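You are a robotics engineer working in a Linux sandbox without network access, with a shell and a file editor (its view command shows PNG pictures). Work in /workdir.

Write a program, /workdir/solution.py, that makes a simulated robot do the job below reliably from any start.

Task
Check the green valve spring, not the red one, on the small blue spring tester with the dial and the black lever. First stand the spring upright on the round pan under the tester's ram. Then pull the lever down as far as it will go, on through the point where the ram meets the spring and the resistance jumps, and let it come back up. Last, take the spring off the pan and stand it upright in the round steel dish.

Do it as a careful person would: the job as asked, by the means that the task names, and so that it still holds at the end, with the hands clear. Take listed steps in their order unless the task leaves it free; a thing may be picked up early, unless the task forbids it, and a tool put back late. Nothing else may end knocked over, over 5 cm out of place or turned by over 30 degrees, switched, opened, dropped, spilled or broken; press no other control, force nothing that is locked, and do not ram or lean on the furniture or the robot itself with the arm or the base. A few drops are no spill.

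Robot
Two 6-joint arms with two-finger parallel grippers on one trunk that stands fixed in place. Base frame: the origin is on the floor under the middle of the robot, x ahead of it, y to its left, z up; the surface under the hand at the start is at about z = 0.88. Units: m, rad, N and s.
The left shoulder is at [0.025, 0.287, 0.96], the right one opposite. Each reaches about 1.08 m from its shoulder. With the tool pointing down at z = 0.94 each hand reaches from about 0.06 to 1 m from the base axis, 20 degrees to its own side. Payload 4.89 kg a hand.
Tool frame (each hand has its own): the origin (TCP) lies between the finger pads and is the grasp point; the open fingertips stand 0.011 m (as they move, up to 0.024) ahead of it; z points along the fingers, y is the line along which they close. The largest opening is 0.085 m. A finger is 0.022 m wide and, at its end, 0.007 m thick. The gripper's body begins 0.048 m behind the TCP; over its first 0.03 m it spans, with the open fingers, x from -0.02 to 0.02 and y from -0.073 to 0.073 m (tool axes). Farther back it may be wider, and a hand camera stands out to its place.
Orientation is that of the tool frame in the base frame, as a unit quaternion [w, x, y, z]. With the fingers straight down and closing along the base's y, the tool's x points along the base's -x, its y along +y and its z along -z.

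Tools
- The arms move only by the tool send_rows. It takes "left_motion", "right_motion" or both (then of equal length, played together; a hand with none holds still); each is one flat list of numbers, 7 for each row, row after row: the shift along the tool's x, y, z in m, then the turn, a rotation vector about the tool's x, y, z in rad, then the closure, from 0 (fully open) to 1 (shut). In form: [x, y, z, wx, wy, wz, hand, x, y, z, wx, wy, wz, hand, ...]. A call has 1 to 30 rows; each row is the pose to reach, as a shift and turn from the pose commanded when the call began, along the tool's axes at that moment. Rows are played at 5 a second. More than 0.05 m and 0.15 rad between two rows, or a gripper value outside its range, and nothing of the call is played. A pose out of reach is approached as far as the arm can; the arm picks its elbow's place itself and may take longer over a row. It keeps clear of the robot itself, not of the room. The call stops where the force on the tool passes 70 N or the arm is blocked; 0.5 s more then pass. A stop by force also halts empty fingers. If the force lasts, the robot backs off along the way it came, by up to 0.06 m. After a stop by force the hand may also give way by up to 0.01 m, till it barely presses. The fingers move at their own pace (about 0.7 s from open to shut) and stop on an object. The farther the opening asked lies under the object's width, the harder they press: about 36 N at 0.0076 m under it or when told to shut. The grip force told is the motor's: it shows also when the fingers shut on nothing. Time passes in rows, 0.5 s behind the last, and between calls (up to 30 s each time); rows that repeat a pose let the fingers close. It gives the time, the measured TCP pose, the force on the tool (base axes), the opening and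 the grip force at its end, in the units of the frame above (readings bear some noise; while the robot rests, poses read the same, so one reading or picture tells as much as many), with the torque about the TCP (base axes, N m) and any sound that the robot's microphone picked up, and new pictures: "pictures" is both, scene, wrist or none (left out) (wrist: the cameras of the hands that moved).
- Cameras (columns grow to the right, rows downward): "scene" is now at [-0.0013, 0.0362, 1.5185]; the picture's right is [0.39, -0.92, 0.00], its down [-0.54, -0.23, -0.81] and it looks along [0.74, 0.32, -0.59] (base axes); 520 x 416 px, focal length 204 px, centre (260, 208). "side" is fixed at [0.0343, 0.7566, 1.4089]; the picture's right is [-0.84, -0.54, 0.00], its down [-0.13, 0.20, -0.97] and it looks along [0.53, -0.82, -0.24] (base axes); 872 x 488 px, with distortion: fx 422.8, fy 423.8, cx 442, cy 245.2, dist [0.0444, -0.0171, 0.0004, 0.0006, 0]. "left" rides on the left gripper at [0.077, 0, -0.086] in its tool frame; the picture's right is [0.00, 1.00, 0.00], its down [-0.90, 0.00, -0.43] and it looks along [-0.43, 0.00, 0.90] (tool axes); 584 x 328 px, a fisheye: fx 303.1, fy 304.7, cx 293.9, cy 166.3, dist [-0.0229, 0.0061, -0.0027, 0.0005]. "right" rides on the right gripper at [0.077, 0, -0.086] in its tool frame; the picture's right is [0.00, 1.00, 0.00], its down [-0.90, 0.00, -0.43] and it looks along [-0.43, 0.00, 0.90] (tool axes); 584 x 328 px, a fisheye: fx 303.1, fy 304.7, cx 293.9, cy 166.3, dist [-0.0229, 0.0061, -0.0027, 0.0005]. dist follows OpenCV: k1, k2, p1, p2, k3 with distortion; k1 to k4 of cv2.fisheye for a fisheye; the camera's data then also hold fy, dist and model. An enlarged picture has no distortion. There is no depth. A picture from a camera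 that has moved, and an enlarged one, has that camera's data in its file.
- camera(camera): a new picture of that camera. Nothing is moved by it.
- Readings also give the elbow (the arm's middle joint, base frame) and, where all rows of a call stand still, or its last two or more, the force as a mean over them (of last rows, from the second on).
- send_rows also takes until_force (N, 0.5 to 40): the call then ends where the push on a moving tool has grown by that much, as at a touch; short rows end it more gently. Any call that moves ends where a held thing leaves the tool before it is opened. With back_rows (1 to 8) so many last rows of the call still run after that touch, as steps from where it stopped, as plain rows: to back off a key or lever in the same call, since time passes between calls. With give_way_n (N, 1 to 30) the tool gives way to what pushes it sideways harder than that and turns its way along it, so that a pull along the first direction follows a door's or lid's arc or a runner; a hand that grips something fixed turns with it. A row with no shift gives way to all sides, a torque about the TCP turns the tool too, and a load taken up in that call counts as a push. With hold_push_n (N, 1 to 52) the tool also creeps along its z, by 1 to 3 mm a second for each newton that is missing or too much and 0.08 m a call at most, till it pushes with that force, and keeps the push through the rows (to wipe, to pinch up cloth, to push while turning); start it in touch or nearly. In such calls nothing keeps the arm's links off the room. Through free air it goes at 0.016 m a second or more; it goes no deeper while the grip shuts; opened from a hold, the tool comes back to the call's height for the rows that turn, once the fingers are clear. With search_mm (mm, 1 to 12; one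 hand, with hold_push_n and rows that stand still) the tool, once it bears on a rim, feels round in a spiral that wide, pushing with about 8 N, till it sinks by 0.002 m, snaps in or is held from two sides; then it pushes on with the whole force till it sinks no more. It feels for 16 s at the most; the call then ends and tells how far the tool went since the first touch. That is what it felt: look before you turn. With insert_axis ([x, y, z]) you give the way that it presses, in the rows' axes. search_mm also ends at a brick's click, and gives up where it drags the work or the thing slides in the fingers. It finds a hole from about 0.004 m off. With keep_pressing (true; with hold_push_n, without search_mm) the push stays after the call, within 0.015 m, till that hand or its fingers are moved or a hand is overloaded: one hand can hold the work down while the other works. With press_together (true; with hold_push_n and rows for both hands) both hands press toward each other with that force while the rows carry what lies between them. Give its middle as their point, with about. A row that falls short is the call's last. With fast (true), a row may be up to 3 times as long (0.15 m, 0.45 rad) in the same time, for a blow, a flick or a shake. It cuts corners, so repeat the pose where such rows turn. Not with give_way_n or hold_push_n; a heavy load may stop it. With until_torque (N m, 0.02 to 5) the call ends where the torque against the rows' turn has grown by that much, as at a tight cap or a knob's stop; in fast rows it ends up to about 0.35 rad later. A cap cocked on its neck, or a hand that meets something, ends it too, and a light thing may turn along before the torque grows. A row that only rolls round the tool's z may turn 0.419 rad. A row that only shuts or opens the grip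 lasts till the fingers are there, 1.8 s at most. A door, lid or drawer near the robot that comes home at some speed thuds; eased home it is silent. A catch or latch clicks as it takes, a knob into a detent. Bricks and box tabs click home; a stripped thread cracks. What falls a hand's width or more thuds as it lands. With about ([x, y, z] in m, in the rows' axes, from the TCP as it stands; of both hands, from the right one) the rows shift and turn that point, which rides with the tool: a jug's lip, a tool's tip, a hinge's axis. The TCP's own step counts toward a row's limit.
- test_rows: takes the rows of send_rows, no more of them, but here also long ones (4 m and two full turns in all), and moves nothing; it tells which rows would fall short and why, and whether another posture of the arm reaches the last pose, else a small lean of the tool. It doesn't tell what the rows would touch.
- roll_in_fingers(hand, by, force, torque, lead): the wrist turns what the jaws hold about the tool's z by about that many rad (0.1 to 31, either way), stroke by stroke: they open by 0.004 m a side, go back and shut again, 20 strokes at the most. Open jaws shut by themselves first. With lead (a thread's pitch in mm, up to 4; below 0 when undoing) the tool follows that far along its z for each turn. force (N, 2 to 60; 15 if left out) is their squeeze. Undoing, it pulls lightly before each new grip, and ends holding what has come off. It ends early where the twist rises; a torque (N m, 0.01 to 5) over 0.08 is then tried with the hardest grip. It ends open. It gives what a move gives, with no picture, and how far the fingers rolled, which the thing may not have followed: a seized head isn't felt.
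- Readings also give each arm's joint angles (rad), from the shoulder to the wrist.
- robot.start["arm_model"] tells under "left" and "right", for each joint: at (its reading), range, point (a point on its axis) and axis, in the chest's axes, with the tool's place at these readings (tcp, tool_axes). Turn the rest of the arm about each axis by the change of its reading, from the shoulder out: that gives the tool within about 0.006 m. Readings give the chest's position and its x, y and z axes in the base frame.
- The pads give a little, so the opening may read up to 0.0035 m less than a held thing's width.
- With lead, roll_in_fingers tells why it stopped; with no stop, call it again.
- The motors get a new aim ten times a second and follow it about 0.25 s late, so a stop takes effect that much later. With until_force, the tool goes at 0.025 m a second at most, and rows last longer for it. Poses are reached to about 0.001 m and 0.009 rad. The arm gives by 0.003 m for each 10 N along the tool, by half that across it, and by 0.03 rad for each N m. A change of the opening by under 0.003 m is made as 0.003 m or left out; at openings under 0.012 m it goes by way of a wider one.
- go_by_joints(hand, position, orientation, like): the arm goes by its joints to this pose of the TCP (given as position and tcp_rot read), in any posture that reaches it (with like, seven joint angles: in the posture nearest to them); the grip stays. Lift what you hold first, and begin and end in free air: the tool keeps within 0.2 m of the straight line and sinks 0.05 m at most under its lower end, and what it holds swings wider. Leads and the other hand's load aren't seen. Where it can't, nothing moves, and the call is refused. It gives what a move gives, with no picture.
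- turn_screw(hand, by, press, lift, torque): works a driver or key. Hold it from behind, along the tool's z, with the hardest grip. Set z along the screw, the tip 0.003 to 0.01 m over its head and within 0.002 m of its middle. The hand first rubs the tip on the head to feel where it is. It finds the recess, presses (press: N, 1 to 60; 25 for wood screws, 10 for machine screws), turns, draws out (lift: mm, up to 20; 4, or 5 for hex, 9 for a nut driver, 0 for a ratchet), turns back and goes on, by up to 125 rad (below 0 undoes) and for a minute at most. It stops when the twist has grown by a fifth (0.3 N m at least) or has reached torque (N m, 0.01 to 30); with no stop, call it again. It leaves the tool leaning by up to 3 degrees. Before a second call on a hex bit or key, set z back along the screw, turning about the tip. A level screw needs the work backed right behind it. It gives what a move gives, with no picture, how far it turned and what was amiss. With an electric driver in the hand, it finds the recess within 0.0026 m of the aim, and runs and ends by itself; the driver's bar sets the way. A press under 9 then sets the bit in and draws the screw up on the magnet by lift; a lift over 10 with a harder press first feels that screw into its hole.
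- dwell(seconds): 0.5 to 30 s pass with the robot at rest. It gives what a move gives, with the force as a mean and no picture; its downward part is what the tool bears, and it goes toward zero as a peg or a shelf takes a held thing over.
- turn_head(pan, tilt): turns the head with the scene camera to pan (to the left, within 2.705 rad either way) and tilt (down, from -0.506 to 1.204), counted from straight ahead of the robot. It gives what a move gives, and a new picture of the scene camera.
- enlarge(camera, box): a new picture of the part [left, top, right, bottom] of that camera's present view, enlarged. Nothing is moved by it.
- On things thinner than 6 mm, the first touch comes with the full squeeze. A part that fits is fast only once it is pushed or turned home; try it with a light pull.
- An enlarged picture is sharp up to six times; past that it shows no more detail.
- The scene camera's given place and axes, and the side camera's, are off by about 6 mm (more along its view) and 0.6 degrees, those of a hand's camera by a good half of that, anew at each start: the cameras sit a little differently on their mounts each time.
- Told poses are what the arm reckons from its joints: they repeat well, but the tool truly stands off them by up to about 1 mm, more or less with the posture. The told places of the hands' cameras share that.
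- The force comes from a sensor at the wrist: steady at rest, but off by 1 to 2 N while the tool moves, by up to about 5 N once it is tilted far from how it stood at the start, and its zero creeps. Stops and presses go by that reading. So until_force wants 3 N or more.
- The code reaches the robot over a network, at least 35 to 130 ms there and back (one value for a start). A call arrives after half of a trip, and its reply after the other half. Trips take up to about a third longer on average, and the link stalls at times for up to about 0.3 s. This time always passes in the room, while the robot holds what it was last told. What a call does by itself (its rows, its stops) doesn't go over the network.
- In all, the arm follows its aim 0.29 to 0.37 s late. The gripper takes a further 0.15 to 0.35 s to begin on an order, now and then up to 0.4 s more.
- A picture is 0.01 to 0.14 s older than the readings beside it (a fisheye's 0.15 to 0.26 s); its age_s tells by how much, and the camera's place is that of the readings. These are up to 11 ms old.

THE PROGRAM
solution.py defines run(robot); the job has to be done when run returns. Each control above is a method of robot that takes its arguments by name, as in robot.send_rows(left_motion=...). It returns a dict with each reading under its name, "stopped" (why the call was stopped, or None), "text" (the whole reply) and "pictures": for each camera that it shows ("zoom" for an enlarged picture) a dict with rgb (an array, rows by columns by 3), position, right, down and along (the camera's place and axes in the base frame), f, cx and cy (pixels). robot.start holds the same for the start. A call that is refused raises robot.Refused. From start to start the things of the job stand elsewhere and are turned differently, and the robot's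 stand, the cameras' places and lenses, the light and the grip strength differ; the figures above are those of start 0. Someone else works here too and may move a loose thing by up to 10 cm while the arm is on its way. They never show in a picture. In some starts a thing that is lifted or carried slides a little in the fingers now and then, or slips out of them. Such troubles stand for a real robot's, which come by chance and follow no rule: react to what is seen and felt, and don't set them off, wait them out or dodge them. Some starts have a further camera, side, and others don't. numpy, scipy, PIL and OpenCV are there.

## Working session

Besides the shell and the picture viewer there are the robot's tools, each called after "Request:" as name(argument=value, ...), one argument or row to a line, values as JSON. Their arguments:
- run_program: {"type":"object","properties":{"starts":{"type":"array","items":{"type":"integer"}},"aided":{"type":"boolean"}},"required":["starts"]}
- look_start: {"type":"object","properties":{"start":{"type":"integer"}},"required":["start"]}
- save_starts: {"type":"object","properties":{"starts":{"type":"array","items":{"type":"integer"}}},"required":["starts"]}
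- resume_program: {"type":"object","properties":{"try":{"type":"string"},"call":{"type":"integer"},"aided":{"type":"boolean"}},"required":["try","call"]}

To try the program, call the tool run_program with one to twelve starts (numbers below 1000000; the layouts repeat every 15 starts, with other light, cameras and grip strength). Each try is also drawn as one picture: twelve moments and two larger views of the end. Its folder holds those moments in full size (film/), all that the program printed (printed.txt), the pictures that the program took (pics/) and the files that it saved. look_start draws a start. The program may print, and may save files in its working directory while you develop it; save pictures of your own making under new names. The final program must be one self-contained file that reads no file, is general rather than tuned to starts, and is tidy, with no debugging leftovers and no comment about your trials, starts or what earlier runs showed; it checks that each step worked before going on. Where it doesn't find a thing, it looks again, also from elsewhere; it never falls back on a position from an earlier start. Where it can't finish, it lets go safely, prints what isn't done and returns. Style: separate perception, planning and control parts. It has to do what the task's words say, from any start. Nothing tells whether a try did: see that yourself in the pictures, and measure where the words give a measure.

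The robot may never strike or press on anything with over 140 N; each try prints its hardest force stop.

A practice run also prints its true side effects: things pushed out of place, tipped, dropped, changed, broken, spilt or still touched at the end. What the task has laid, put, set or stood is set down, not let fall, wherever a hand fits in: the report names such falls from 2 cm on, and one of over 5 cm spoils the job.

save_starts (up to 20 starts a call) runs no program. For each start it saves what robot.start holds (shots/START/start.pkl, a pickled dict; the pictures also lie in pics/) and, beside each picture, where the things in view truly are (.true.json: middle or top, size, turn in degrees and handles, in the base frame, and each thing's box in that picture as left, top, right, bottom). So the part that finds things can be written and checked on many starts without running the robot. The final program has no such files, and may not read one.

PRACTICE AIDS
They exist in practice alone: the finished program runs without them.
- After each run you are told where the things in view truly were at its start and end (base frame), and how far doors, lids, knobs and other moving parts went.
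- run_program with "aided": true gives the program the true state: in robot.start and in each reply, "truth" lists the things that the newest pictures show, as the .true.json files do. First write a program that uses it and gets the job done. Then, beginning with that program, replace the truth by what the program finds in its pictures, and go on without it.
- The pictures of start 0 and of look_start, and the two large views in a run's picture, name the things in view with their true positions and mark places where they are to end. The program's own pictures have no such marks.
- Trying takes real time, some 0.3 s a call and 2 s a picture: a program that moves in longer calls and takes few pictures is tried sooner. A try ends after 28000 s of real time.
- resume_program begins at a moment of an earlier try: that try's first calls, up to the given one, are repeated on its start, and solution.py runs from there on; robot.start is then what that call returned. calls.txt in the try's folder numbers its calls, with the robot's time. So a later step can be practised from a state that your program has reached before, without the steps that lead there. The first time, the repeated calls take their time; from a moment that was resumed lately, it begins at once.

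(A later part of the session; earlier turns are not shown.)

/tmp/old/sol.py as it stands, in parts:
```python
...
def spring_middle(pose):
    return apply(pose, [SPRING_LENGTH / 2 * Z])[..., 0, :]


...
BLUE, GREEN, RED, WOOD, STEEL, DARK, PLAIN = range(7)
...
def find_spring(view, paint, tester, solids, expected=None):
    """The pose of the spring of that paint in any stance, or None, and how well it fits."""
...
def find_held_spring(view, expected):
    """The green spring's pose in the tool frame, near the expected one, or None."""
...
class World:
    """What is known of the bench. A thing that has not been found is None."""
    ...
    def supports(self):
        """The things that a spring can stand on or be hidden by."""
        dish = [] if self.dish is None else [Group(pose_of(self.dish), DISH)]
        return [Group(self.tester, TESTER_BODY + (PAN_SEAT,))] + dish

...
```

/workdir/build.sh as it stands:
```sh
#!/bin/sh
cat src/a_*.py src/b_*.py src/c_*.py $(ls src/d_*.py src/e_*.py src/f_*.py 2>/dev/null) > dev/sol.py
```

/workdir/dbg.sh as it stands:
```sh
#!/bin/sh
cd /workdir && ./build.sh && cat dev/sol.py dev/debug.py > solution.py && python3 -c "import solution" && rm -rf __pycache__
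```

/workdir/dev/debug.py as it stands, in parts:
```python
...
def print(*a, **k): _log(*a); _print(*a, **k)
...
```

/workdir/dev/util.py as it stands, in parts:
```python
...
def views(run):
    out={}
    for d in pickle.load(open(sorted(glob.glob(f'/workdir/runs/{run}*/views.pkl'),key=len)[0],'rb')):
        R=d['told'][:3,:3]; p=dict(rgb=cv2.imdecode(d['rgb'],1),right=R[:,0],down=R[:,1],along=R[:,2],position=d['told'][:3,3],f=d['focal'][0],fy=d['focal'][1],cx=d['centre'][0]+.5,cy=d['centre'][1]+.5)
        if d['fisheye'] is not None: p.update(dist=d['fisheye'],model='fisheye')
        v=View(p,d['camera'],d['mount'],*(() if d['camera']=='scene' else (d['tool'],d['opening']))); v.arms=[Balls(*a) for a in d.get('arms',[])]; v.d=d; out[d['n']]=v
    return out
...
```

```bash
cd /workdir/dev && for f in h2.py s9.py s10.py p3.py; do echo "== $f"; cat $f; done; cat debug.py; nproc
```

```text
== h2.py
from util import *
import re
ims=[]
for f in sorted(glob.glob('../runs/0[1-3]*/log.txt')):
    ns=[int(re.match(r'\[ *(\d+)',l).group(1)) for l in open(f) if 'HELD NOT SEEN' in l]
    if not ns: continue
    r=f.split('/')[2]; V=views(r)
    for n in (ns if '157' in r else ns[::2]):
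        v=V[n]; e=v.d['held']; t=time.process_time(); h=find_held_spring(v,e)
        D=lambda h:'%s %.0f'%((spring_middle(h)*1e3).round(1),np.arctan2(-h[2,2],h[0,2])/DEG)
        print(r,n,'exp',D(e),'seen',h is not None and D(h),'near',h is not None and is_near(e,h,.004,.07),'%.1fs'%(time.process_time()-t))
        im=v.rgb[...,::-1].copy() if h is None else draw(v,v.tool@h,spring_outline)
        H=im.shape[0]; ims.append(label(im[H*4//10:H*19//20,H//4:H*3//4],r[-3:]+':%d'%n))
sheet(ims,6,size=250)
== s9.py
from util import *
ims=[]
for a in sys.argv[1:]:
    r,ns=a.split(':'); V=views(r)
    for n in ns.split(','):
        v=V[int(n)]; w=World(v.d['tester'],dish=v.d['dish']); p,q=find_spring(v,GREEN,w.tester,w.supports())
        if p is None: ims.append(label(v.rgb[...,::-1],'none')); continue
        c=v.project(spring_middle(p)); h=.05*v.pixels_per_metre(p[:3,3]); k=150/h
        M=np.array([[k,0,150-k*c[0]],[0,k,150-k*c[1]]]); im=cv2.warpAffine(v.rgb[...,::-1],M,(300,300),flags=cv2.INTER_CUBIC)
        o=spring_outline(apply(inverse(p),[v.eye])[0])
        for u in v.project(apply(p,o[:,:3])): cv2.circle(im,tuple(((M@[*u,1])*16).astype(int)),20,(255,255,0),-1,cv2.LINE_AA,4)
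        ims.append(label(im,'%s:%s %.2f'%(r[-2:],n,q)))
        print(r,n,spring_middle(p),'head %.0f'%(np.arctan2(p[1,2],p[0,2])/DEG),round(p[2,2]),'q %.2f'%q)
sheet(ims,5)
== s10.py
from util import *
import re
from multiprocessing import Pool
runs=[os.path.basename(r) for r in sorted(glob.glob('/workdir/runs/019_start*')+glob.glob('/workdir/runs/023_start*'))]
def one(r):
    V=views(r); out=[]; L=open(f'/workdir/runs/{r}/log.txt').read().split('\n')
    ns=[n for n in sorted(V) if n>22 and V[n].camera!='scene' and V[n].d['held'] is None and not V[n].d['wide']]
    prev=None
    for n in ns:
        v=V[n]; w=World(v.d['tester'],dish=v.d['dish'])
        near=prev is not None and np.linalg.norm(spring_middle(prev)-v.tool[:3,3])<0.035
        nxt=[m for m in ns if m>n][:1]
        if not near and not (nxt and nxt[0]-n<=3): prev=None; continue
        p,q=find_spring(v,GREEN,w.tester,w.supports(),prev)
        if near:
            pts=apply(prev,SPRING.skin(0.02)); sight=np.mean(is_unscreened(v,pts,w.supports())*v.sample(v.free,v.project(pts)))
            po,qo=fit_outline([v],spring_outline,lambda by:shifted(prev,[*by,0]),[.003,.003],[.005,.003,.002,.0012])
            d=None if p is None else round(1e3*np.linalg.norm(spring_middle(p)-spring_middle(prev)),1)
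            if p is None or d>3 or not is_same_stance(p,prev,1):
                out.append('%s #%d up%.0f shift %s same %s q %.2f | sight %.2f outline q %.2f shift %.1f'%(r,n,prev[2,2],d,p is not None and is_same_stance(p,prev,1),q,sight,qo,1e3*np.linalg.norm(po[:3,3]-prev[:3,3])))
            prev=None
        else: prev=p if p is not None else prev
    return out
for o in Pool(2).map(one,runs,1):
    for l in o: print(l)
== p3.py
from util import *
from multiprocessing import Pool
W=pickle.load(open('/workdir/dev/worlds.pkl','rb'))
def case(a):
    run,s,k=a; rng=np.random.default_rng(k+1000*s); w0,A=W[run]; w=replace(w0)
    name=min(A,key=lambda n:np.linalg.norm(A[n].points[0]-w.tester[:3,3])); names=[name]+[n for n in A if n!=name]
    while True:
        todish=rng.random()<.5; a=w0.dish if todish else w0.green[:3,3]
        p=a+(w.tester@[-.08,0,0,1]-[*a,1])[:3]*rng.random()+[*rng.normal(0,.06,2),0]
        st=rng.choice([0,1,1,1,2])
        if k>=200: st=1; p=apply(w0.tester,[[rng.uniform(.05,.22),rng.choice([-1,1])*rng.uniform(.11,.27),0]])[0]
        elif k>=100: st=1; todish=True; p=w0.dish+[*rng.uniform(-.05,.05,2),0]
        if 200>k>=100 and np.linalg.norm(p-w0.dish)<.025: continue
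        g=resting_poses(np.array([*p[:2],rng.uniform(0,6.28),st*np.pi/2]),w.tester,w.supports())
        pts=apply(g,np.vstack([SPRING.skin(.005)]))
        if nearest(w.obstacles(),pts).min()>(-.0055 if st==1 else -.0015) and apply(inverse(w.tester),[p])[0][0]>-.345: break
    w.green=g; goals=dish_goals(w) if todish else pan_goals(w); log=[]; t=time.time(); q=np.array([.3,.1,1.8,.2,-1.8,0])
    failed={n:[] for n in A}; held=None
    def fail(n,way): failed[n].append(A[n].solve(way.poses[-1],A[n].flip_of(way.angles)))
    for i in range(12 if k<200 else 3):
        if held is None:
            for n in names:
                o=A[[m for m in A if m!=n][0]]; pl=Planner(w,A[n],q,Balls(o.balls(PARKED),o.ball_radii),None,failed[n]); tr=pl.next_transfer(goals)
                if tr: break
            if not tr:
                for n in names:
                    o=A[[m for m in A if m!=n][0]]; pl=Planner(w,A[n],q,Balls(o.balls(PARKED),o.ball_radii),None,failed[n]); way,draw=pl.way_to_roll()
                    if way: break
                if not way or not pl.travel(way.angles,0): log.append('NONE'); break
                log.append('roll%d/%d'%(np.arcsin(-way.poses[-1][2,2])/DEG,way.worth*1e3)); w.green=shifted(w.green,draw*.4); continue
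            if not pl.travel(tr.pick.angles,tr.pick.opening): log.append('np'); fail(n,tr.pick); continue
            held=between_fingers(inverse(tr.pick.poses[-1])@w.green); log.append(n[0]+('E' if is_held_by_ends(held) else '')+'%d'%(tr.pick.opening*1e3))
            w.green=None; q=tr.pick.angles; tg=tr.goals
        pl=Planner(w,A[n],q,pl.robot[0],held,failed[n]); way=pl.way_to_unload(tg)
        if not way: log.append('NOUNLOAD'); break
        if not pl.travel(way.angles,grip_width(held)): log.append('np2'); fail(n,way); tg=goals; continue
        log[-1]+='x'*int(way.angles[4]*q[4]<0)
        w.green=way.poses[-1]@held; q=way.angles; held=None
        if (is_in_dish(w) if todish else is_on_pan(w)): log.append('ok'); break
    return s,k,st,apply(inverse(w.tester),[spring_middle(g)])[0].round(3),int(np.arctan2(g[1,2],g[0,2])/DEG),todish,log,round(time.time()-t),g
if __name__=='__main__':
    with Pool(os.cpu_count()) as P: R=P.map(case,[(s,s,k) for s in range(15) for k in range(int(sys.argv[1]))] if sys.argv[1].isdigit() else [(s,s,k) for s,k in eval(sys.argv[1])],1)
    for r in R:
        if r[6][-1]!='ok' or len(sys.argv)>2: print(*r[:-1])
    from collections import Counter
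    print(Counter(len(r[6])-1 if r[6][-1]=='ok' else r[6][-1] for r in R),np.percentile([r[7] for r in R],[50,90,100]))
    pickle.dump(R,open('/tmp/p3.pkl' if sys.argv[1].isdigit() else '/tmp/p3b.pkl','wb'))


# ---- dev-only tracing ----
import pickle as _pk, time as _time, traceback as _tb
np.set_printoptions(precision=4, suppress=True, linewidth=170)
_S = dict(views=[], truth={}, job=None, n=0)
def _log(*a):
    j = _S['job']
    with open('log.txt', 'a') as f: _print('[%3d %5.1f]' % (_S['n'], j.hand.readings['clock'] if j else 0), *a, file=f)
_print = print
def print(*a, **k): _log(*a); _print(*a, **k)
def _wrap(cls, name, after=None, before=None):
    f = getattr(cls, name)
    def g(self, *a, **k):
        if before: before(self, *a, **k)
        t = _time.process_time(); r = f(self, *a, **k)
        if after: after(self, r, _time.process_time() - t, *a, **k)
        return r
    setattr(cls, name, g)
class _Robot:
    def __init__(s, r): s._r = r; s.start = r.start; s.Refused = r.Refused
    def __getattr__(s, n):
        f = getattr(s._r, n)
        def g(**k):
            _S['n'] += 1; rep = f(**k)
            if rep.get('pictures'): _S['last_truth'] = rep.get('truth')
            if rep.get('stopped'): _log('STOP', rep['stopped'][:90])
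            return rep
        return g
def _view_after(self, v, t, camera, box, **hand):
    v.n = _S['n']; v.truth = _S.get('last_truth') or []; j = _S['job']
    _S['views'].append(dict(n=v.n, camera=camera, wide=box is None, rgb=cv2.imencode('.png', v.rgb)[1], told=v.told, focal=v.focal, centre=v.centre, fisheye=v.fisheye, truth=v.truth, tool=j.hand.pose, opening=j.hand.opening, held=j.held, mount=self.mounts[camera].copy(), tester=j.world and j.world.tester, dish=j.world and j.world.dish, arms=[(a.centres, a.radii) for a in v.arms]))
_wrap(Eyes, '_view', _view_after)
def _err(v, name, p, key):
    c = [(p - np.array(t[key])) * 1e3 for t in getattr(v, 'truth', []) if t['name'] == name]
    return min(c, key=np.linalg.norm).round(1) if c else p.round(3)
_upd = World.update
def _update(self, v, holding=False):
    d, r = self.dish, self.reds; ok = _upd(self, v, holding)
    _log(' see#%d' % getattr(v, 'n', -1), v.camera, 'G', (_err(v, 'valve spring', apply(self.green, [.017 * Z])[0], 'centre'), round(float(self.green[2, 2]))) if ok else '-',
         'R', _err(v, 'valve spring', apply(self.reds[-1], [.017 * Z])[0], 'centre') if self.reds is not r else '-', 'D', _err(v, 'parts dish', self.dish + .014 * Z, 'top') if self.dish is not d else '-' if self.dish_sure else 'UNSURE')
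    return ok
World.update = _update
def _way(w): 
    if w is None: return None
    f = w.poses[-1]; return 'at %s z %s y %s open %.0f worth %.1f q5 %.1f' % (f[:3, 3].round(3), f[:3, 2].round(2), f[:3, 1].round(2), w.opening * 1e3, w.worth * 1e3, w.angles[4])
_wrap(Planner, 'next_transfer', lambda s, r, t, *a: _log('transfer %.1fs' % t, r and (_way(r.pick), r.direct)))
_wrap(Planner, 'way_to_unload', lambda s, r, t, *a: _log('unload %.1fs' % t, _way(r)))
_wrap(Planner, 'way_to_roll', lambda s, r, t, *a: _log('roll %.1fs' % t, _way(r[0]), r[1]))
_wrap(Planner, 'way_to_lever', lambda s, r, t, *a: _log('lever %.1fs' % t, _way(r)))
_wrap(Planner, 'travel', lambda s, r, t, goal, *a: _log('travel %.1fs' % t, goal.round(2), r and (len(r[0]), round(float(r[1].min()), 3))))
def _survey(s, r, t):
    tr = [x for v in s.views for x in getattr(v, 'truth', []) if x['name'] == 'spring tester pan']; T = s.world.tester
    _log('survey', r, s.hand.name, 'tester', ((T[:3, 3] - [*tr[0]['top'][:2], .88]) * 1e3).round(1) if tr else T[:3, 3], 'yaw %.2f' % (np.arctan2(T[1, 0], T[0, 0]) / DEG), 'mount', s.eyes.mounts[s.hand.name])
_wrap(Job, 'survey', _survey)
def _held(s): 
    h = s.held; tr = [(apply(inverse(s.hand.pose), [t['centre']])[0] * 1e3).round(1) for t in _S.get('last_truth') or [] if t['name'] == 'valve spring']
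    return 'c %s pitch %.1f' % ((apply(h, [.017 * Z])[0] * 1e3).round(1), np.arctan2(-h[2, 2], h[0, 2]) / DEG) + ' true %s' % tr[:1]
_wrap(Job, 'grip_stays', lambda s, r, t: _log('grip', r, _held(s), 'w', s.hand.opening))
_wrap(Hand, 'feel', lambda s, r, t, goal, **k: _log('feel', r, 'left %.1f' % ((s.pose[2, 3] - goal[2, 3]) * 1e3), 'F', s.force, 'T', s._reading('torque')))
_wrap(Hand, 'clasp', lambda s, r, t, w: _log('clasp', r, s.opening, s._reading('finger_force'), 'F', s.force))
_wrap(LeverStroke, 'turn_to', lambda s, r, t, *a: _log('  aim %.1f is %.1f' % (s.aim / DEG, s.angle / DEG), s.load.round(1), 'T', s.hand._reading('torque'), s.hand.opening))
_fl = find_lever
def find_lever(*a):
    r = _fl(*a); _log('lever at', r and round(r / DEG, 1)); return r
_fm = fit_hand_mount
def fit_hand_mount(*a):
    r = _fm(*a); _log('pads', r[0][:3] * 1e3, round(r[1], 2)); return r
_fo = find_spring_by_outline
def find_spring_by_outline(*a):
    r = _fo(*a); _log('by outline', r is not None); return r
_fh = find_held_spring
def find_held_spring(*a):
    r = _fh(*a)
    if r is None: _log('HELD NOT SEEN')
    return r
_mv = Hand.play
def _move(s, poses, *a, **k):
    goal = poses[-1] if len(poses) else None
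    try: _mv(s, poses, *a, **k)
    except Setback: _log('move miss', difference(s.pose, goal), s.force, s.angles, ''); raise
Hand.play = _move
_init = Job.__init__
def _job(self, robot): _init(self, robot); _S['job'] = self
Job.__init__ = _job
_run = run
def run(robot):
    if 'scene' not in (robot.start.get('pictures') or {}): robot.start['pictures'] = {c: robot.camera(camera=c)['pictures'][c] for c in ('scene', 'left', 'right')}
    try: _run(_Robot(robot))
    except Exception: _tb.print_exc(file=__import__('sys').stdout)
    finally:
        _pk.dump(_S['views'], open('views.pkl', 'wb')); _log('END')
2
```

```bash
cd /workdir/dev && cat util.py | head -40; cat > r1.py <<'EOF'
from util import *
import sol as N, sol_old as O
from multiprocessing import Pool
runs=[os.path.basename(r) for r in sorted(glob.glob('/workdir/runs/031_start*'))][::2]
def one(r):
    V=views(r); out=[]; ds=[]
    for n in sorted(V):
        v=V[n]
        if v.camera=='scene' or v.d['tester'] is None or v.d['wide'] or n<22: continue
        if v.d['held'] is None:
            w=World(v.d['tester'],dish=v.d['dish'])
            a,b=[M.find_spring(v,GREEN,w.tester,w.supports())[0] for M in (O,N)]
        else:
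            a,b=[M.find_held_spring(v,v.d['held']) for M in (O,N)]
        if a is None or b is None:
            if (a is None)!=(b is None): out.append('%s #%d old %s new %s'%(r,n,a is not None,b is not None))
            continue
        d=1e3*np.linalg.norm(spring_middle(a)-spring_middle(b)); ds.append(d)
        if d>1 or a[:3,2]@b[:3,2]<.995: out.append('%s #%d held %s d %.1f dot %.2f up %.0f'%(r,n,v.d['held'] is not None,d,a[:3,2]@b[:3,2],a[2,2]))
    return out+['%s n %d'%(r,len(ds))]
for o in Pool(2).map(one,runs,1):
    for l in o: print(l)
EOF
time python r1.py
```

```text
import json,pickle,glob,time,sys,os
import sol
from sol import *
np.set_printoptions(precision=4,suppress=True,linewidth=170)
def pic(path):
    d=json.load(open(path[:-4]+'.json')); d['rgb']=cv2.imread(path)[...,::-1].copy(); return d
def hand_parts(p,opening=0.085):
    v=View(p,'x'); tool=v.told@inverse(HAND_CAMERA)
    return [apply(tool,b.skin(0.02)) for b in finger_boxes(opening)]
def truth(s):
    th={}
    for f in glob.glob(f'/workdir/shots/{s%15}/pics/*.true.json'):
        for t in json.load(open(f))['things']: th[t['name']]=t
    t=th['spring tester pan']; T=pose_of([*t['top'][:2],.88],turn(Z,(t['yaw']+90)*DEG))
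    return T,np.array([*th['valve spring']['centre'][:2],.88]),np.array([*th['parts dish']['top'][:2],.88])
def draw(view,pose,outline,im=None,col=(0,255,0)):
    im=view.rgb[...,::-1].copy() if im is None else im
    o=outline(apply(inverse(pose),[view.eye])[0])
    for u in view.project(apply(pose,o[:,:3])):
        if np.all(np.abs(u)<5000): cv2.circle(im,tuple((u*16).astype(int)),20,col,-1,cv2.LINE_AA,4)
    return im
def sheet(ims,cols,out='/workdir/v/a.png',size=None):
    if size: ims=[cv2.resize(i,None,fx=size/max(i.shape[:2]),fy=size/max(i.shape[:2]),interpolation=cv2.INTER_AREA) for i in ims]
    h=max(i.shape[0] for i in ims); w=max(i.shape[1] for i in ims); M=np.zeros((-(-len(ims)//cols)*h,cols*w,3),np.uint8)
    for k,i in enumerate(ims): M[k//cols*h:k//cols*h+i.shape[0],k%cols*w:k%cols*w+i.shape[1]]=i
    cv2.imwrite(out,M)
def mapsim(v):
    m=v.maps; cols=np.array([[255,80,0],[0,255,0],[0,0,255],[0,130,160],[255,255,255],[110,0,110],[0,0,0]],float)
    return np.clip(m@cols,0,255).astype(np.uint8)
def start(s): return pickle.load(open(f'/workdir/shots/{s}/start.pkl','rb'))
def arms(d):
    chest=pose_of(d['chest position'],np.array(d['chest axes']).T); return {n:Arm(d['arm_model'][n],chest) for n in('left','right')}
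def scene_world(s):
    d=start(s); T,g,di=truth(s); v=View(d['pictures']['scene'],'scene'); mounts={'scene':np.zeros(6)}
    fit_outline([v],tester_outline,lambda x:T,[1.],[.025,.015,.008,.005],mounts)
    w=World(T); w.update(v); w.dish=di; w.green=pose_of(g); w.clutter=Clutter(T,[(v,w.clouds())]); return d,w,v
def views(run):
    out={}
    for d in pickle.load(open(sorted(glob.glob(f'/workdir/runs/{run}*/views.pkl'),key=len)[0],'rb')):
        R=d['told'][:3,:3]; p=dict(rgb=cv2.imdecode(d['rgb'],1),right=R[:,0],down=R[:,1],along=R[:,2],position=d['told'][:3,3],f=d['focal'][0],fy=d['focal'][1],cx=d['centre'][0]+.5,cy=d['centre'][1]+.5)
031_start157 #84 held False d 5.3 dot 1.00 up 0
031_start157 #88 held False d 4.6 dot 1.00 up 0
031_start157 #92 held False d 4.8 dot 1.00 up 0
031_start157 #94 held False d 5.0 dot 1.00 up 0
031_start157 #96 held False d 5.9 dot 1.00 up 0
031_start157 #99 held False d 7.6 dot 1.00 up 0
031_start157 #108 held False d 4.6 dot 1.00 up 0
031_start157 #112 held False d 4.8 dot 1.00 up 0
031_start157 #117 held False d 5.7 dot 1.00 up 0
031_start157 #119 held False d 4.3 dot 1.00 up 0
031_start157 #122 held False d 5.9 dot 1.00 up 0
031_start157 #140 held False d 4.3 dot 1.00 up 0
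031_start157 #144 held False d 4.8 dot 1.00 up 0
031_start157 #149 held False d 4.7 dot 1.00 up 0
031_start157 #151 held False d 5.0 dot 1.00 up 0
031_start157 #153 held False d 5.6 dot 1.00 up 0
031_start157 #156 held False d 9.1 dot 1.00 up 0
031_start157 #162 held False d 5.1 dot 1.00 up 0
031_start157 #167 held False d 4.1 dot 1.00 up 0
031_start157 #171 held False d 4.8 dot 1.00 up 0
031_start157 #173 held False d 4.7 dot 1.00 up 0
031_start157 #175 held False d 5.6 dot 1.00 up 0
031_start157 #178 held False d 9.1 dot 1.00 up 0
031_start157 #254 held True d 2.5 dot 1.00 up -0
031_start157 n 43
031_start162 #144 held False d 4.1 dot 1.00 up 0
031_start162 #146 held False d 4.3 dot 1.00 up 0
031_start162 #149 held False d 4.9 dot 1.00 up 0
031_start162 #151 held False d 5.2 dot 1.00 up 0
031_start162 #154 held False d 8.0 dot 1.00 up 0
031_start162 #164 held False d 8.2 dot 1.00 up 0
031_start162 #166 held False d 4.4 dot 1.00 up 0
031_start162 #170 held False d 6.1 dot 0.99 up 0
031_start162 #172 held False d 7.9 dot 0.90 up 0
031_start162 #174 held False d 5.8 dot 0.99 up 0
031_start162 #177 held False d 13.7 dot 1.00 up 0
031_start162 #179 held False d 10.1 dot 0.99 up 0
031_start162 #182 held False d 10.5 dot 0.92 up 0
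031_start162 #191 held False d 4.1 dot 1.00 up 0
031_start162 #193 held False d 4.5 dot 1.00 up 0
031_start162 #196 held False d 4.8 dot 0.99 up 0
031_start162 #230 held False d 8.1 dot 1.00 up 0
031_start162 #280 held False d 17.3 dot -0.00 up -1
031_start162 #290 held True d 2.3 dot 1.00 up 0
031_start162 n 49
031_start164 #37 held True d 1.4 dot 1.00 up -0
031_start164 #87 held False d 1.2 dot 1.00 up 1
031_start164 #88 held False d 1.7 dot 1.00 up 1
031_start164 n 23
031_start166 #114 held False d 1.6 dot 1.00 up 1
031_start166 n 16
031_start168 n 28
031_start170 n 22
real	5m14.789s
user	9m46.653s
sys	0m15.428s
```

```bash
cd /workdir/dev && time timeout 560 python p3.py 3
```

```text
Counter({2: 22, 1: 17, 3: 3, 8: 1, 4: 1, 6: 1}) [ 6. 12. 27.]
real	2m46.370s
user	5m9.:00s
sys	0m6.970s
```

```bash
cd /workdir && ./dbg.sh && rm -rf dev/src_033 && cp -r src dev/src_033 && wc -l solution.py && tail -3 solution.py
```

```text
2377 solution.py
    except Exception: _tb.print_exc(file=__import__('sys').stdout)
    finally:
        _pk.dump(_S['views'], open('views.pkl', 'wb')); _log('END')
```

Request:
run_program(
  starts=[162,171,172,173,174,175,176,177,178,179,180,181],
)

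```text
start 162: the program ran to its end; ended at 345 s after 155 calls; force stops 0; side effects: none; picture: runs/033_start162/film.png
truly, at the start (base frame, m): valve spring middle [0.668, -0.323, 0.897], turned 83.0 degrees; spring tester pan top [0.755, -0.05, 0.965], turned -90.0 degrees; spring tester lever middle [0.696, -0.096, 1.235], turned to -0.0 degrees (shut 0.0, open 75.0); parts dish top [0.551, 0.085, 0.894], turned 27.0 degrees
truly, at the end (base frame, m): valve spring middle [0.557, 0.094, 0.911], turned 166.0 degrees; spring tester pan top [0.755, -0.05, 0.965], turned -90.0 degrees; spring tester lever middle [0.696, -0.096, 1.235], turned to -0.0 degrees (shut 0.0, open 75.0); parts dish top [0.551, 0.085, 0.894], turned 27.0 degrees
truly, parts that move: spring tester lever turns from 0 (shut) to 75 (open) degrees: -0 at the start, -0 to 74.9 on the way, -0 at the end; spring tester ram slides from 0 (shut) to 40 (open) mm: 0 at the start, 0 to 40 on the way, 0 at the end; second spring retainer slides from 0 (shut) to 16 (open) mm: -0 at the start, -0 to -0 on the way, -0 at the end; first spring retainer slides from 0 (shut) to 16 (open) mm: -0 at the start, -0 to 16 on the way, -0 at the end; bearing heater lid turns from 0 (shut) to 100 (open) degrees: -0 at the start, -0 to -0 on the way, -0 at the end; bearing heater switch turns from 0 (shut) to 90 (open) degrees: 0 at the start, 0 to 0 on the way, 0 at the end; spark test button slides from 0 (shut) to 4 (open) mm: -0 at the start, -0 to -0 on the way, -0 at the end; spark plug tester switch turns from 0 (shut) to 90 (open) degrees: 0 at the start, 0 to 0 on the way, 0 at the end
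Setback: stopped in row 6 (right hand): the held thing left the tool; the commanded pose is now the measured one
Done: the spring was tested and stands in the dish.

start 171: the program ran to its end; ended at 226 s after 87 calls; force stops 0; side effects: spring tester lever was not taken as far as it goes; picture: runs/033_start171/film.png
truly, at the start (base frame, m): valve spring middle [0.383, -0.634, 0.897], turned 133.0 degrees; spring tester pan top [0.569, -0.569, 0.965], turned -135.0 degrees; spring tester lever middle [0.495, -0.56, 1.235], turned to -0.0 degrees (shut 0.0, open 75.0); parts dish top [0.511, -0.322, 0.894], turned 3.0 degrees
truly, at the end (base frame, m): valve spring middle [0.569, -0.57, 0.982], turned 162.0 degrees; spring tester pan top [0.569, -0.569, 0.965], turned -135.0 degrees; spring tester lever middle [0.495, -0.56, 1.235], turned to -0.0 degrees (shut 0.0, open 75.0); parts dish top [0.511, -0.322, 0.894], turned 3.0 degrees
truly, parts that move: spring tester lever turns from 0 (shut) to 75 (open) degrees: -0 at the start, -0 to -0 on the way, -0 at the end; spring tester ram slides from 0 (shut) to 40 (open) mm: 0 at the start, 0 to 0 on the way, 0 at the end; second spring retainer slides from 0 (shut) to 16 (open) mm: -0 at the start, -0 to -0 on the way, -0 at the end; first spring retainer slides from 0 (shut) to 16 (open) mm: -0 at the start, -0 to 0.4 on the way, -0 at the end; spark test button slides from 0 (shut) to 4 (open) mm: -0 at the start, -0 to -0 on the way, -0 at the end; bearing heater lid turns from 0 (shut) to 100 (open) degrees: -0 at the start, -0 to -0 on the way, -0 at the end; bearing heater switch turns from 0 (shut) to 90 (open) degrees: 0 at the start, 0 to 0 on the way, 0 at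 the end; spark plug tester switch turns from 0 (shut) to 90 (open) degrees: 0 at the start, 0 to 0 on the way, 0 at the end
Setback: no free path was found
Setback: no free path was found
Setback: no free path was found
Setback: no free path was found
Setback: no free path was found
Setback: no free path was found
Setback: no free path was found
Setback: no free path was found
Setback: no free path was found
Stopped: too many setbacks. Not done: pull the lever and let it come back up; stand the spring in the dish; take the hand away

start 172: the program ran to its end; ended at 272 s after 117 calls; force stops 0; side effects: none; picture: runs/033_start172/film.png
truly, at the start (base frame, m): valve spring middle [0.637, -0.174, 0.897], turned 166.0 degrees; spring tester pan top [0.755, -0.1, 0.965], turned -90.0 degrees; spring tester lever middle [0.696, -0.146, 1.235], turned to -0.0 degrees (shut 0.0, open 75.0); parts dish top [0.564, 0.023, 0.894], turned 31.0 degrees
truly, at the end (base frame, m): valve spring middle [0.564, 0.021, 0.911], turned -132.0 degrees; spring tester pan top [0.755, -0.1, 0.965], turned -90.0 degrees; spring tester lever middle [0.696, -0.146, 1.235], turned to -0.0 degrees (shut 0.0, open 75.0); parts dish top [0.564, 0.023, 0.894], turned 31.0 degrees
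truly, parts that move: spring tester lever turns from 0 (shut) to 75 (open) degrees: -0 at the start, -0 to 75 on the way, -0 at the end; spring tester ram slides from 0 (shut) to 40 (open) mm: 0 at the start, 0 to 40 on the way, 0 at the end; second spring retainer slides from 0 (shut) to 16 (open) mm: -0 at the start, -0 to -0 on the way, -0 at the end; first spring retainer slides from 0 (shut) to 16 (open) mm: -0 at the start, -0 to 16 on the way, -0 at the end; bearing heater lid turns from 0 (shut) to 100 (open) degrees: -0 at the start, -0 to -0 on the way, -0 at the end; spark test button slides from 0 (shut) to 4 (open) mm: -0 at the start, -0 to -0 on the way, -0 at the end; bearing heater switch turns from 0 (shut) to 90 (open) degrees: 0 at the start, 0 to 0 on the way, 0 at the end; spark plug tester switch turns from 0 (shut) to 90 (open) degrees: 0 at the start, 0 to 0 on the way, 0 at the end
Done: the spring was tested and stands in the dish.

start 173: the program ran to its end; ended at 255 s after 116 calls; force stops 0; side effects: none; picture: runs/033_start173/film.png
truly, at the start (base frame, m): valve spring middle [0.469, 0.064, 0.897], turned -166.0 degrees; spring tester pan top [0.755, -0.05, 0.965], turned -90.0 degrees; spring tester lever middle [0.696, -0.096, 1.235], turned to -0.0 degrees (shut 0.0, open 75.0); parts dish top [0.645, 0.156, 0.894], turned 174.0 degrees
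truly, at the end (base frame, m): valve spring middle [0.653, 0.165, 0.911], turned -180.0 degrees; spring tester pan top [0.755, -0.05, 0.965], turned -90.0 degrees; spring tester lever middle [0.696, -0.096, 1.235], turned to -0.0 degrees (shut 0.0, open 75.0); parts dish top [0.645, 0.156, 0.894], turned 174.0 degrees
truly, parts that move: spring tester lever turns from 0 (shut) to 75 (open) degrees: -0 at the start, -0 to 75 on the way, -0 at the end; spring tester ram slides from 0 (shut) to 40 (open) mm: 0 at the start, 0 to 40 on the way, 0 at the end; second spring retainer slides from 0 (shut) to 16 (open) mm: -0 at the start, -0 to -0 on the way, -0 at the end; first spring retainer slides from 0 (shut) to 16 (open) mm: -0 at the start, -0 to 16 on the way, -0 at the end; bearing heater lid turns from 0 (shut) to 100 (open) degrees: -0 at the start, -0 to -0 on the way, -0 at the end; spark test button slides from 0 (shut) to 4 (open) mm: -0 at the start, -0 to -0 on the way, -0 at the end; spark plug tester switch turns from 0 (shut) to 90 (open) degrees: 0 at the start, 0 to 0 on the way, 0 at the end; bearing heater switch turns from 0 (shut) to 90 (open) degrees: 0 at the start, 0 to 0 on the way, 0 at the end
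Done: the spring was tested and stands in the dish.

start 174: the program ran to its end; ended at 262 s after 116 calls; force stops 0; side effects: none; picture: runs/033_start174/film.png
truly, at the start (base frame, m): valve spring middle [0.544, -0.334, 0.897], turned 8.0 degrees; spring tester pan top [0.755, -0.15, 0.965], turned -90.0 degrees; spring tester lever middle [0.696, -0.196, 1.235], turned to -0.0 degrees (shut 0.0, open 75.0); parts dish top [0.519, 0.071, 0.894], turned -104.0 degrees
truly, at the end (base frame, m): valve spring middle [0.526, 0.08, 0.911], turned 100.0 degrees; spring tester pan top [0.755, -0.15, 0.965], turned -90.0 degrees; spring tester lever middle [0.696, -0.196, 1.235], turned to -0.0 degrees (shut 0.0, open 75.0); parts dish top [0.519, 0.071, 0.894], turned -104.0 degrees
truly, parts that move: spring tester lever turns from 0 (shut) to 75 (open) degrees: -0 at the start, -0 to 75 on the way, -0 at the end; spring tester ram slides from 0 (shut) to 40 (open) mm: 0 at the start, 0 to 40 on the way, 0 at the end; first spring retainer slides from 0 (shut) to 16 (open) mm: -0 at the start, -0 to 16 on the way, -0 at the end; second spring retainer slides from 0 (shut) to 16 (open) mm: -0 at the start, -0 to -0 on the way, -0 at the end; spark test button slides from 0 (shut) to 4 (open) mm: -0 at the start, -0 to -0 on the way, -0 at the end; bearing heater lid turns from 0 (shut) to 100 (open) degrees: -0 at the start, -0 to -0 on the way, -0 at the end; bearing heater switch turns from 0 (shut) to 90 (open) degrees: 0 at the start, 0 to 0 on the way, 0 at the end; spark plug tester hood turns from 0 (shut) to 100 (open) degrees: -0 at the start, -0 to -0 on the way, -0 at the end
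Done: the spring was tested and stands in the dish.

start 175: the program ran to its end; ended at 265 s after 117 calls; force stops 0; side effects: none; picture: runs/033_start175/film.png
truly, at the start (base frame, m): valve spring middle [0.563, -0.043, 0.897], turned -5.0 degrees; spring tester pan top [0.755, -0.05, 0.965], turned -90.0 degrees; spring tester lever middle [0.696, -0.096, 1.235], turned to -0.0 degrees (shut 0.0, open 75.0); parts dish top [0.628, 0.147, 0.894], turned -126.0 degrees
truly, at the end (base frame, m): valve spring middle [0.632, 0.156, 0.911], turned 16.0 degrees; spring tester pan top [0.755, -0.05, 0.965], turned -90.0 degrees; spring tester lever middle [0.696, -0.096, 1.235], turned to -0.0 degrees (shut 0.0, open 75.0); parts dish top [0.628, 0.147, 0.894], turned -126.0 degrees
truly, parts that move: spring tester lever turns from 0 (shut) to 75 (open) degrees: -0 at the start, -0 to 75 on the way, -0 at the end; first spring retainer slides from 0 (shut) to 16 (open) mm: -0 at the start, -0 to 16 on the way, -0 at the end; spring tester ram slides from 0 (shut) to 40 (open) mm: 0 at the start, 0 to 40 on the way, 0 at the end; second spring retainer slides from 0 (shut) to 16 (open) mm: -0 at the start, -0 to -0 on the way, -0 at the end; bearing heater lid turns from 0 (shut) to 100 (open) degrees: -0 at the start, -0 to -0 on the way, -0 at the end; spark test button slides from 0 (shut) to 4 (open) mm: -0 at the start, -0 to -0 on the way, -0 at the end; spark plug tester switch turns from 0 (shut) to 90 (open) degrees: 0 at the start, 0 to 0 on the way, 0 at the end; spark plug tester hood turns from 0 (shut) to 100 (open) degrees: -0 at the start, -0 to -0 on the way, -0 at the end
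Done: the spring was tested and stands in the dish.

start 176: the program ran to its end; ended at 256 s after 116 calls; force stops 0; side effects: none; picture: runs/033_start176/film.png
truly, at the start (base frame, m): valve spring middle [0.629, 0.057, 0.897], turned 155.0 degrees; spring tester pan top [0.755, -0.05, 0.965], turned -90.0 degrees; spring tester lever middle [0.696, -0.096, 1.235], turned to -0.0 degrees (shut 0.0, open 75.0); parts dish top [0.579, 0.176, 0.894], turned -4.0 degrees
truly, at the end (base frame, m): valve spring middle [0.588, 0.184, 0.911], turned 167.0 degrees; spring tester pan top [0.755, -0.05, 0.965], turned -90.0 degrees; spring tester lever middle [0.696, -0.096, 1.235], turned to -0.0 degrees (shut 0.0, open 75.0); parts dish top [0.579, 0.176, 0.894], turned -4.0 degrees
truly, parts that move: spring tester lever turns from 0 (shut) to 75 (open) degrees: -0 at the start, -0 to 75 on the way, -0 at the end; spring tester ram slides from 0 (shut) to 40 (open) mm: 0 at the start, 0 to 40 on the way, 0 at the end; second spring retainer slides from 0 (shut) to 16 (open) mm: -0 at the start, -0 to -0 on the way, -0 at the end; first spring retainer slides from 0 (shut) to 16 (open) mm: -0 at the start, -0 to 16 on the way, -0 at the end; bearing heater lid turns from 0 (shut) to 100 (open) degrees: -0 at the start, -0 to -0 on the way, -0 at the end; spark test button slides from 0 (shut) to 4 (open) mm: -0 at the start, -0 to -0 on the way, -0 at the end; spark plug tester switch turns from 0 (shut) to 90 (open) degrees: 0 at the start, 0 to 0 on the way, 0 at the end; spark plug tester hood turns from 0 (shut) to 100 (open) degrees: -0 at the start, -0 to -0 on the way, -0 at the end
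Done: the spring was tested and stands in the dish.

start 177: the program ran to its end; ended at 324 s after 142 calls; force stops 0; side effects: none; picture: runs/033_start177/film.png
truly, at the start (base frame, m): valve spring middle [0.668, -0.323, 0.897], turned 83.0 degrees; spring tester pan top [0.755, -0.05, 0.965], turned -90.0 degrees; spring tester lever middle [0.696, -0.096, 1.235], turned to -0.0 degrees (shut 0.0, open 75.0); parts dish top [0.551, 0.085, 0.894], turned 27.0 degrees
truly, at the end (base frame, m): valve spring middle [0.555, 0.092, 0.911], turned 167.0 degrees; spring tester pan top [0.755, -0.05, 0.965], turned -90.0 degrees; spring tester lever middle [0.696, -0.096, 1.235], turned to -0.0 degrees (shut 0.0, open 75.0); parts dish top [0.551, 0.085, 0.894], turned 27.0 degrees
truly, parts that move: spring tester lever turns from 0 (shut) to 75 (open) degrees: -0 at the start, -0 to 74.9 on the way, -0 at the end; spring tester ram slides from 0 (shut) to 40 (open) mm: 0 at the start, 0 to 40 on the way, 0 at the end; first spring retainer slides from 0 (shut) to 16 (open) mm: -0 at the start, -0 to 16 on the way, -0 at the end; second spring retainer slides from 0 (shut) to 16 (open) mm: -0 at the start, -0 to -0 on the way, -0 at the end; bearing heater lid turns from 0 (shut) to 100 (open) degrees: -0 at the start, -0 to -0 on the way, -0 at the end; bearing heater switch turns from 0 (shut) to 90 (open) degrees: 0 at the start, 0 to 0 on the way, 0 at the end; spark test button slides from 0 (shut) to 4 (open) mm: -0 at the start, -0 to -0 on the way, -0 at the end; spark plug tester switch turns from 0 (shut) to 90 (open) degrees: 0 at the start, 0 to 0 on the way, 0 at the end
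Done: the spring was tested and stands in the dish.

start 178: the program ran to its end; ended at 256 s after 116 calls; force stops 0; side effects: none; picture: runs/033_start178/film.png
truly, at the start (base frame, m): valve spring middle [0.535, -0.256, 0.897], turned -72.0 degrees; spring tester pan top [0.755, -0.05, 0.965], turned -90.0 degrees; spring tester lever middle [0.696, -0.096, 1.235], turned to -0.0 degrees (shut 0.0, open 75.0); parts dish top [0.557, 0.171, 0.894], turned 66.0 degrees
truly, at the end (base frame, m): valve spring middle [0.564, 0.182, 0.911], turned -2.0 degrees; spring tester pan top [0.755, -0.05, 0.965], turned -90.0 degrees; spring tester lever middle [0.696, -0.096, 1.235], turned to -0.0 degrees (shut 0.0, open 75.0); parts dish top [0.557, 0.171, 0.894], turned 66.0 degrees
truly, parts that move: spring tester lever turns from 0 (shut) to 75 (open) degrees: -0 at the start, -0 to 74.9 on the way, -0 at the end; spring tester ram slides from 0 (shut) to 40 (open) mm: 0 at the start, 0 to 40 on the way, 0 at the end; first spring retainer slides from 0 (shut) to 16 (open) mm: -0 at the start, -0 to 16 on the way, -0 at the end; second spring retainer slides from 0 (shut) to 16 (open) mm: -0 at the start, -0 to -0 on the way, -0 at the end; bearing heater lid turns from 0 (shut) to 100 (open) degrees: -0 at the start, -0 to -0 on the way, -0 at the end; bearing heater switch turns from 0 (shut) to 90 (open) degrees: 0 at the start, 0 to 0 on the way, 0 at the end; spark test button slides from 0 (shut) to 4 (open) mm: -0 at the start, -0 to -0 on the way, -0 at the end; spark plug tester hood turns from 0 (shut) to 100 (open) degrees: -0 at the start, -0 to -0 on the way, -0 at the end
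Done: the spring was tested and stands in the dish.

start 179: the program ran to its end; ended at 260 s after 122 calls; force stops 0; side effects: none; picture: runs/033_start179/film.png
truly, at the start (base frame, m): valve spring middle [0.697, -0.18, 0.897], turned -51.0 degrees; spring tester pan top [0.755, -0.05, 0.965], turned -90.0 degrees; spring tester lever middle [0.696, -0.096, 1.235], turned to -0.0 degrees (shut 0.0, open 75.0); parts dish top [0.518, 0.147, 0.894], turned -118.0 degrees
truly, at the end (base frame, m): valve spring middle [0.524, 0.157, 0.911], turned 36.0 degrees; spring tester pan top [0.755, -0.05, 0.965], turned -90.0 degrees; spring tester lever middle [0.696, -0.096, 1.235], turned to -0.0 degrees (shut 0.0, open 75.0); parts dish top [0.518, 0.147, 0.894], turned -118.0 degrees
truly, parts that move: spring tester lever turns from 0 (shut) to 75 (open) degrees: -0 at the start, -0 to 74.9 on the way, -0 at the end; spring tester ram slides from 0 (shut) to 40 (open) mm: 0 at the start, 0 to 39.9 on the way, 0 at the end; first spring retainer slides from 0 (shut) to 16 (open) mm: -0 at the start, -0 to 16 on the way, -0 at the end; second spring retainer slides from 0 (shut) to 16 (open) mm: -0 at the start, -0 to -0 on the way, -0 at the end; bearing heater lid turns from 0 (shut) to 100 (open) degrees: -0 at the start, -0 to -0 on the way, -0 at the end; bearing heater switch turns from 0 (shut) to 90 (open) degrees: 0 at the start, 0 to 0 on the way, 0 at the end; spark test button slides from 0 (shut) to 4 (open) mm: -0 at the start, -0 to -0 on the way, -0 at the end; spark plug tester switch turns from 0 (shut) to 90 (open) degrees: 0 at the start, 0 to 0 on the way, 0 at the end
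Done: the spring was tested and stands in the dish.

start 180: the program ran to its end; ended at 263 s after 117 calls; force stops 0; side effects: none; picture: runs/033_start180/film.png
truly, at the start (base frame, m): valve spring middle [0.58, -0.05, 0.897], turned -159.0 degrees; spring tester pan top [0.705, 0.1, 0.965], turned -90.0 degrees; spring tester lever middle [0.646, 0.054, 1.235], turned to -0.0 degrees (shut 0.0, open 75.0); parts dish top [0.548, 0.186, 0.894], turned 57.0 degrees
truly, at the end (base frame, m): valve spring middle [0.557, 0.186, 0.911], turned -130.0 degrees; spring tester pan top [0.705, 0.1, 0.965], turned -90.0 degrees; spring tester lever middle [0.646, 0.054, 1.235], turned to -0.0 degrees (shut 0.0, open 75.0); parts dish top [0.548, 0.186, 0.894], turned 57.0 degrees
truly, parts that move: spring tester lever turns from 0 (shut) to 75 (open) degrees: -0 at the start, -0 to 74.9 on the way, -0 at the end; spring tester ram slides from 0 (shut) to 40 (open) mm: 0 at the start, 0 to 40 on the way, 0 at the end; first spring retainer slides from 0 (shut) to 16 (open) mm: -0 at the start, -0 to 16 on the way, -0 at the end; second spring retainer slides from 0 (shut) to 16 (open) mm: -0 at the start, -0 to -0 on the way, -0 at the end; spark test button slides from 0 (shut) to 4 (open) mm: -0 at the start, -0 to -0 on the way, -0 at the end; spark plug tester switch turns from 0 (shut) to 90 (open) degrees: 0 at the start, 0 to 0 on the way, 0 at the end; spark plug tester hood turns from 0 (shut) to 100 (open) degrees: -0 at the start, -0 to -0 on the way, -0 at the end; plug cleaning button slides from 0 (shut) to 4 (open) mm: -0 at the start, -0 to -0 on the way, -0 at the end
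Done: the spring was tested and stands in the dish.

start 181: the program ran to its end; ended at 261 s after 117 calls; force stops 0; side effects: none; picture: runs/033_start181/film.png
truly, at the start (base frame, m): valve spring middle [0.624, -0.144, 0.897], turned -59.0 degrees; spring tester pan top [0.755, -0.05, 0.965], turned -90.0 degrees; spring tester lever middle [0.696, -0.096, 1.235], turned to -0.0 degrees (shut 0.0, open 75.0); parts dish top [0.587, 0.121, 0.894], turned 27.0 degrees
truly, at the end (base frame, m): valve spring middle [0.594, 0.131, 0.911], turned 2.0 degrees; spring tester pan top [0.755, -0.05, 0.965], turned -90.0 degrees; spring tester lever middle [0.696, -0.096, 1.235], turned to -0.0 degrees (shut 0.0, open 75.0); parts dish top [0.587, 0.121, 0.894], turned 27.0 degrees
truly, parts that move: spring tester lever turns from 0 (shut) to 75 (open) degrees: -0 at the start, -0 to 75 on the way, -0 at the end; spring tester ram slides from 0 (shut) to 40 (open) mm: 0 at the start, 0 to 40 on the way, 0 at the end; first spring retainer slides from 0 (shut) to 16 (open) mm: -0 at the start, -0 to 16 on the way, -0 at the end; second spring retainer slides from 0 (shut) to 16 (open) mm: -0 at the start, -0 to -0 on the way, -0 at the end; bearing heater lid turns from 0 (shut) to 100 (open) degrees: -0 at the start, -0 to -0 on the way, -0 at the end; bearing heater switch turns from 0 (shut) to 90 (open) degrees: 0 at the start, 0 to 0 on the way, 0 at the end; spark test button slides from 0 (shut) to 4 (open) mm: -0 at the start, -0 to -0 on the way, -0 at the end; spark plug tester switch turns from 0 (shut) to 90 (open) degrees: 0 at the start, 0 to 0 on the way, 0 at the end
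Done: the spring was tested and stands in the dish.
```

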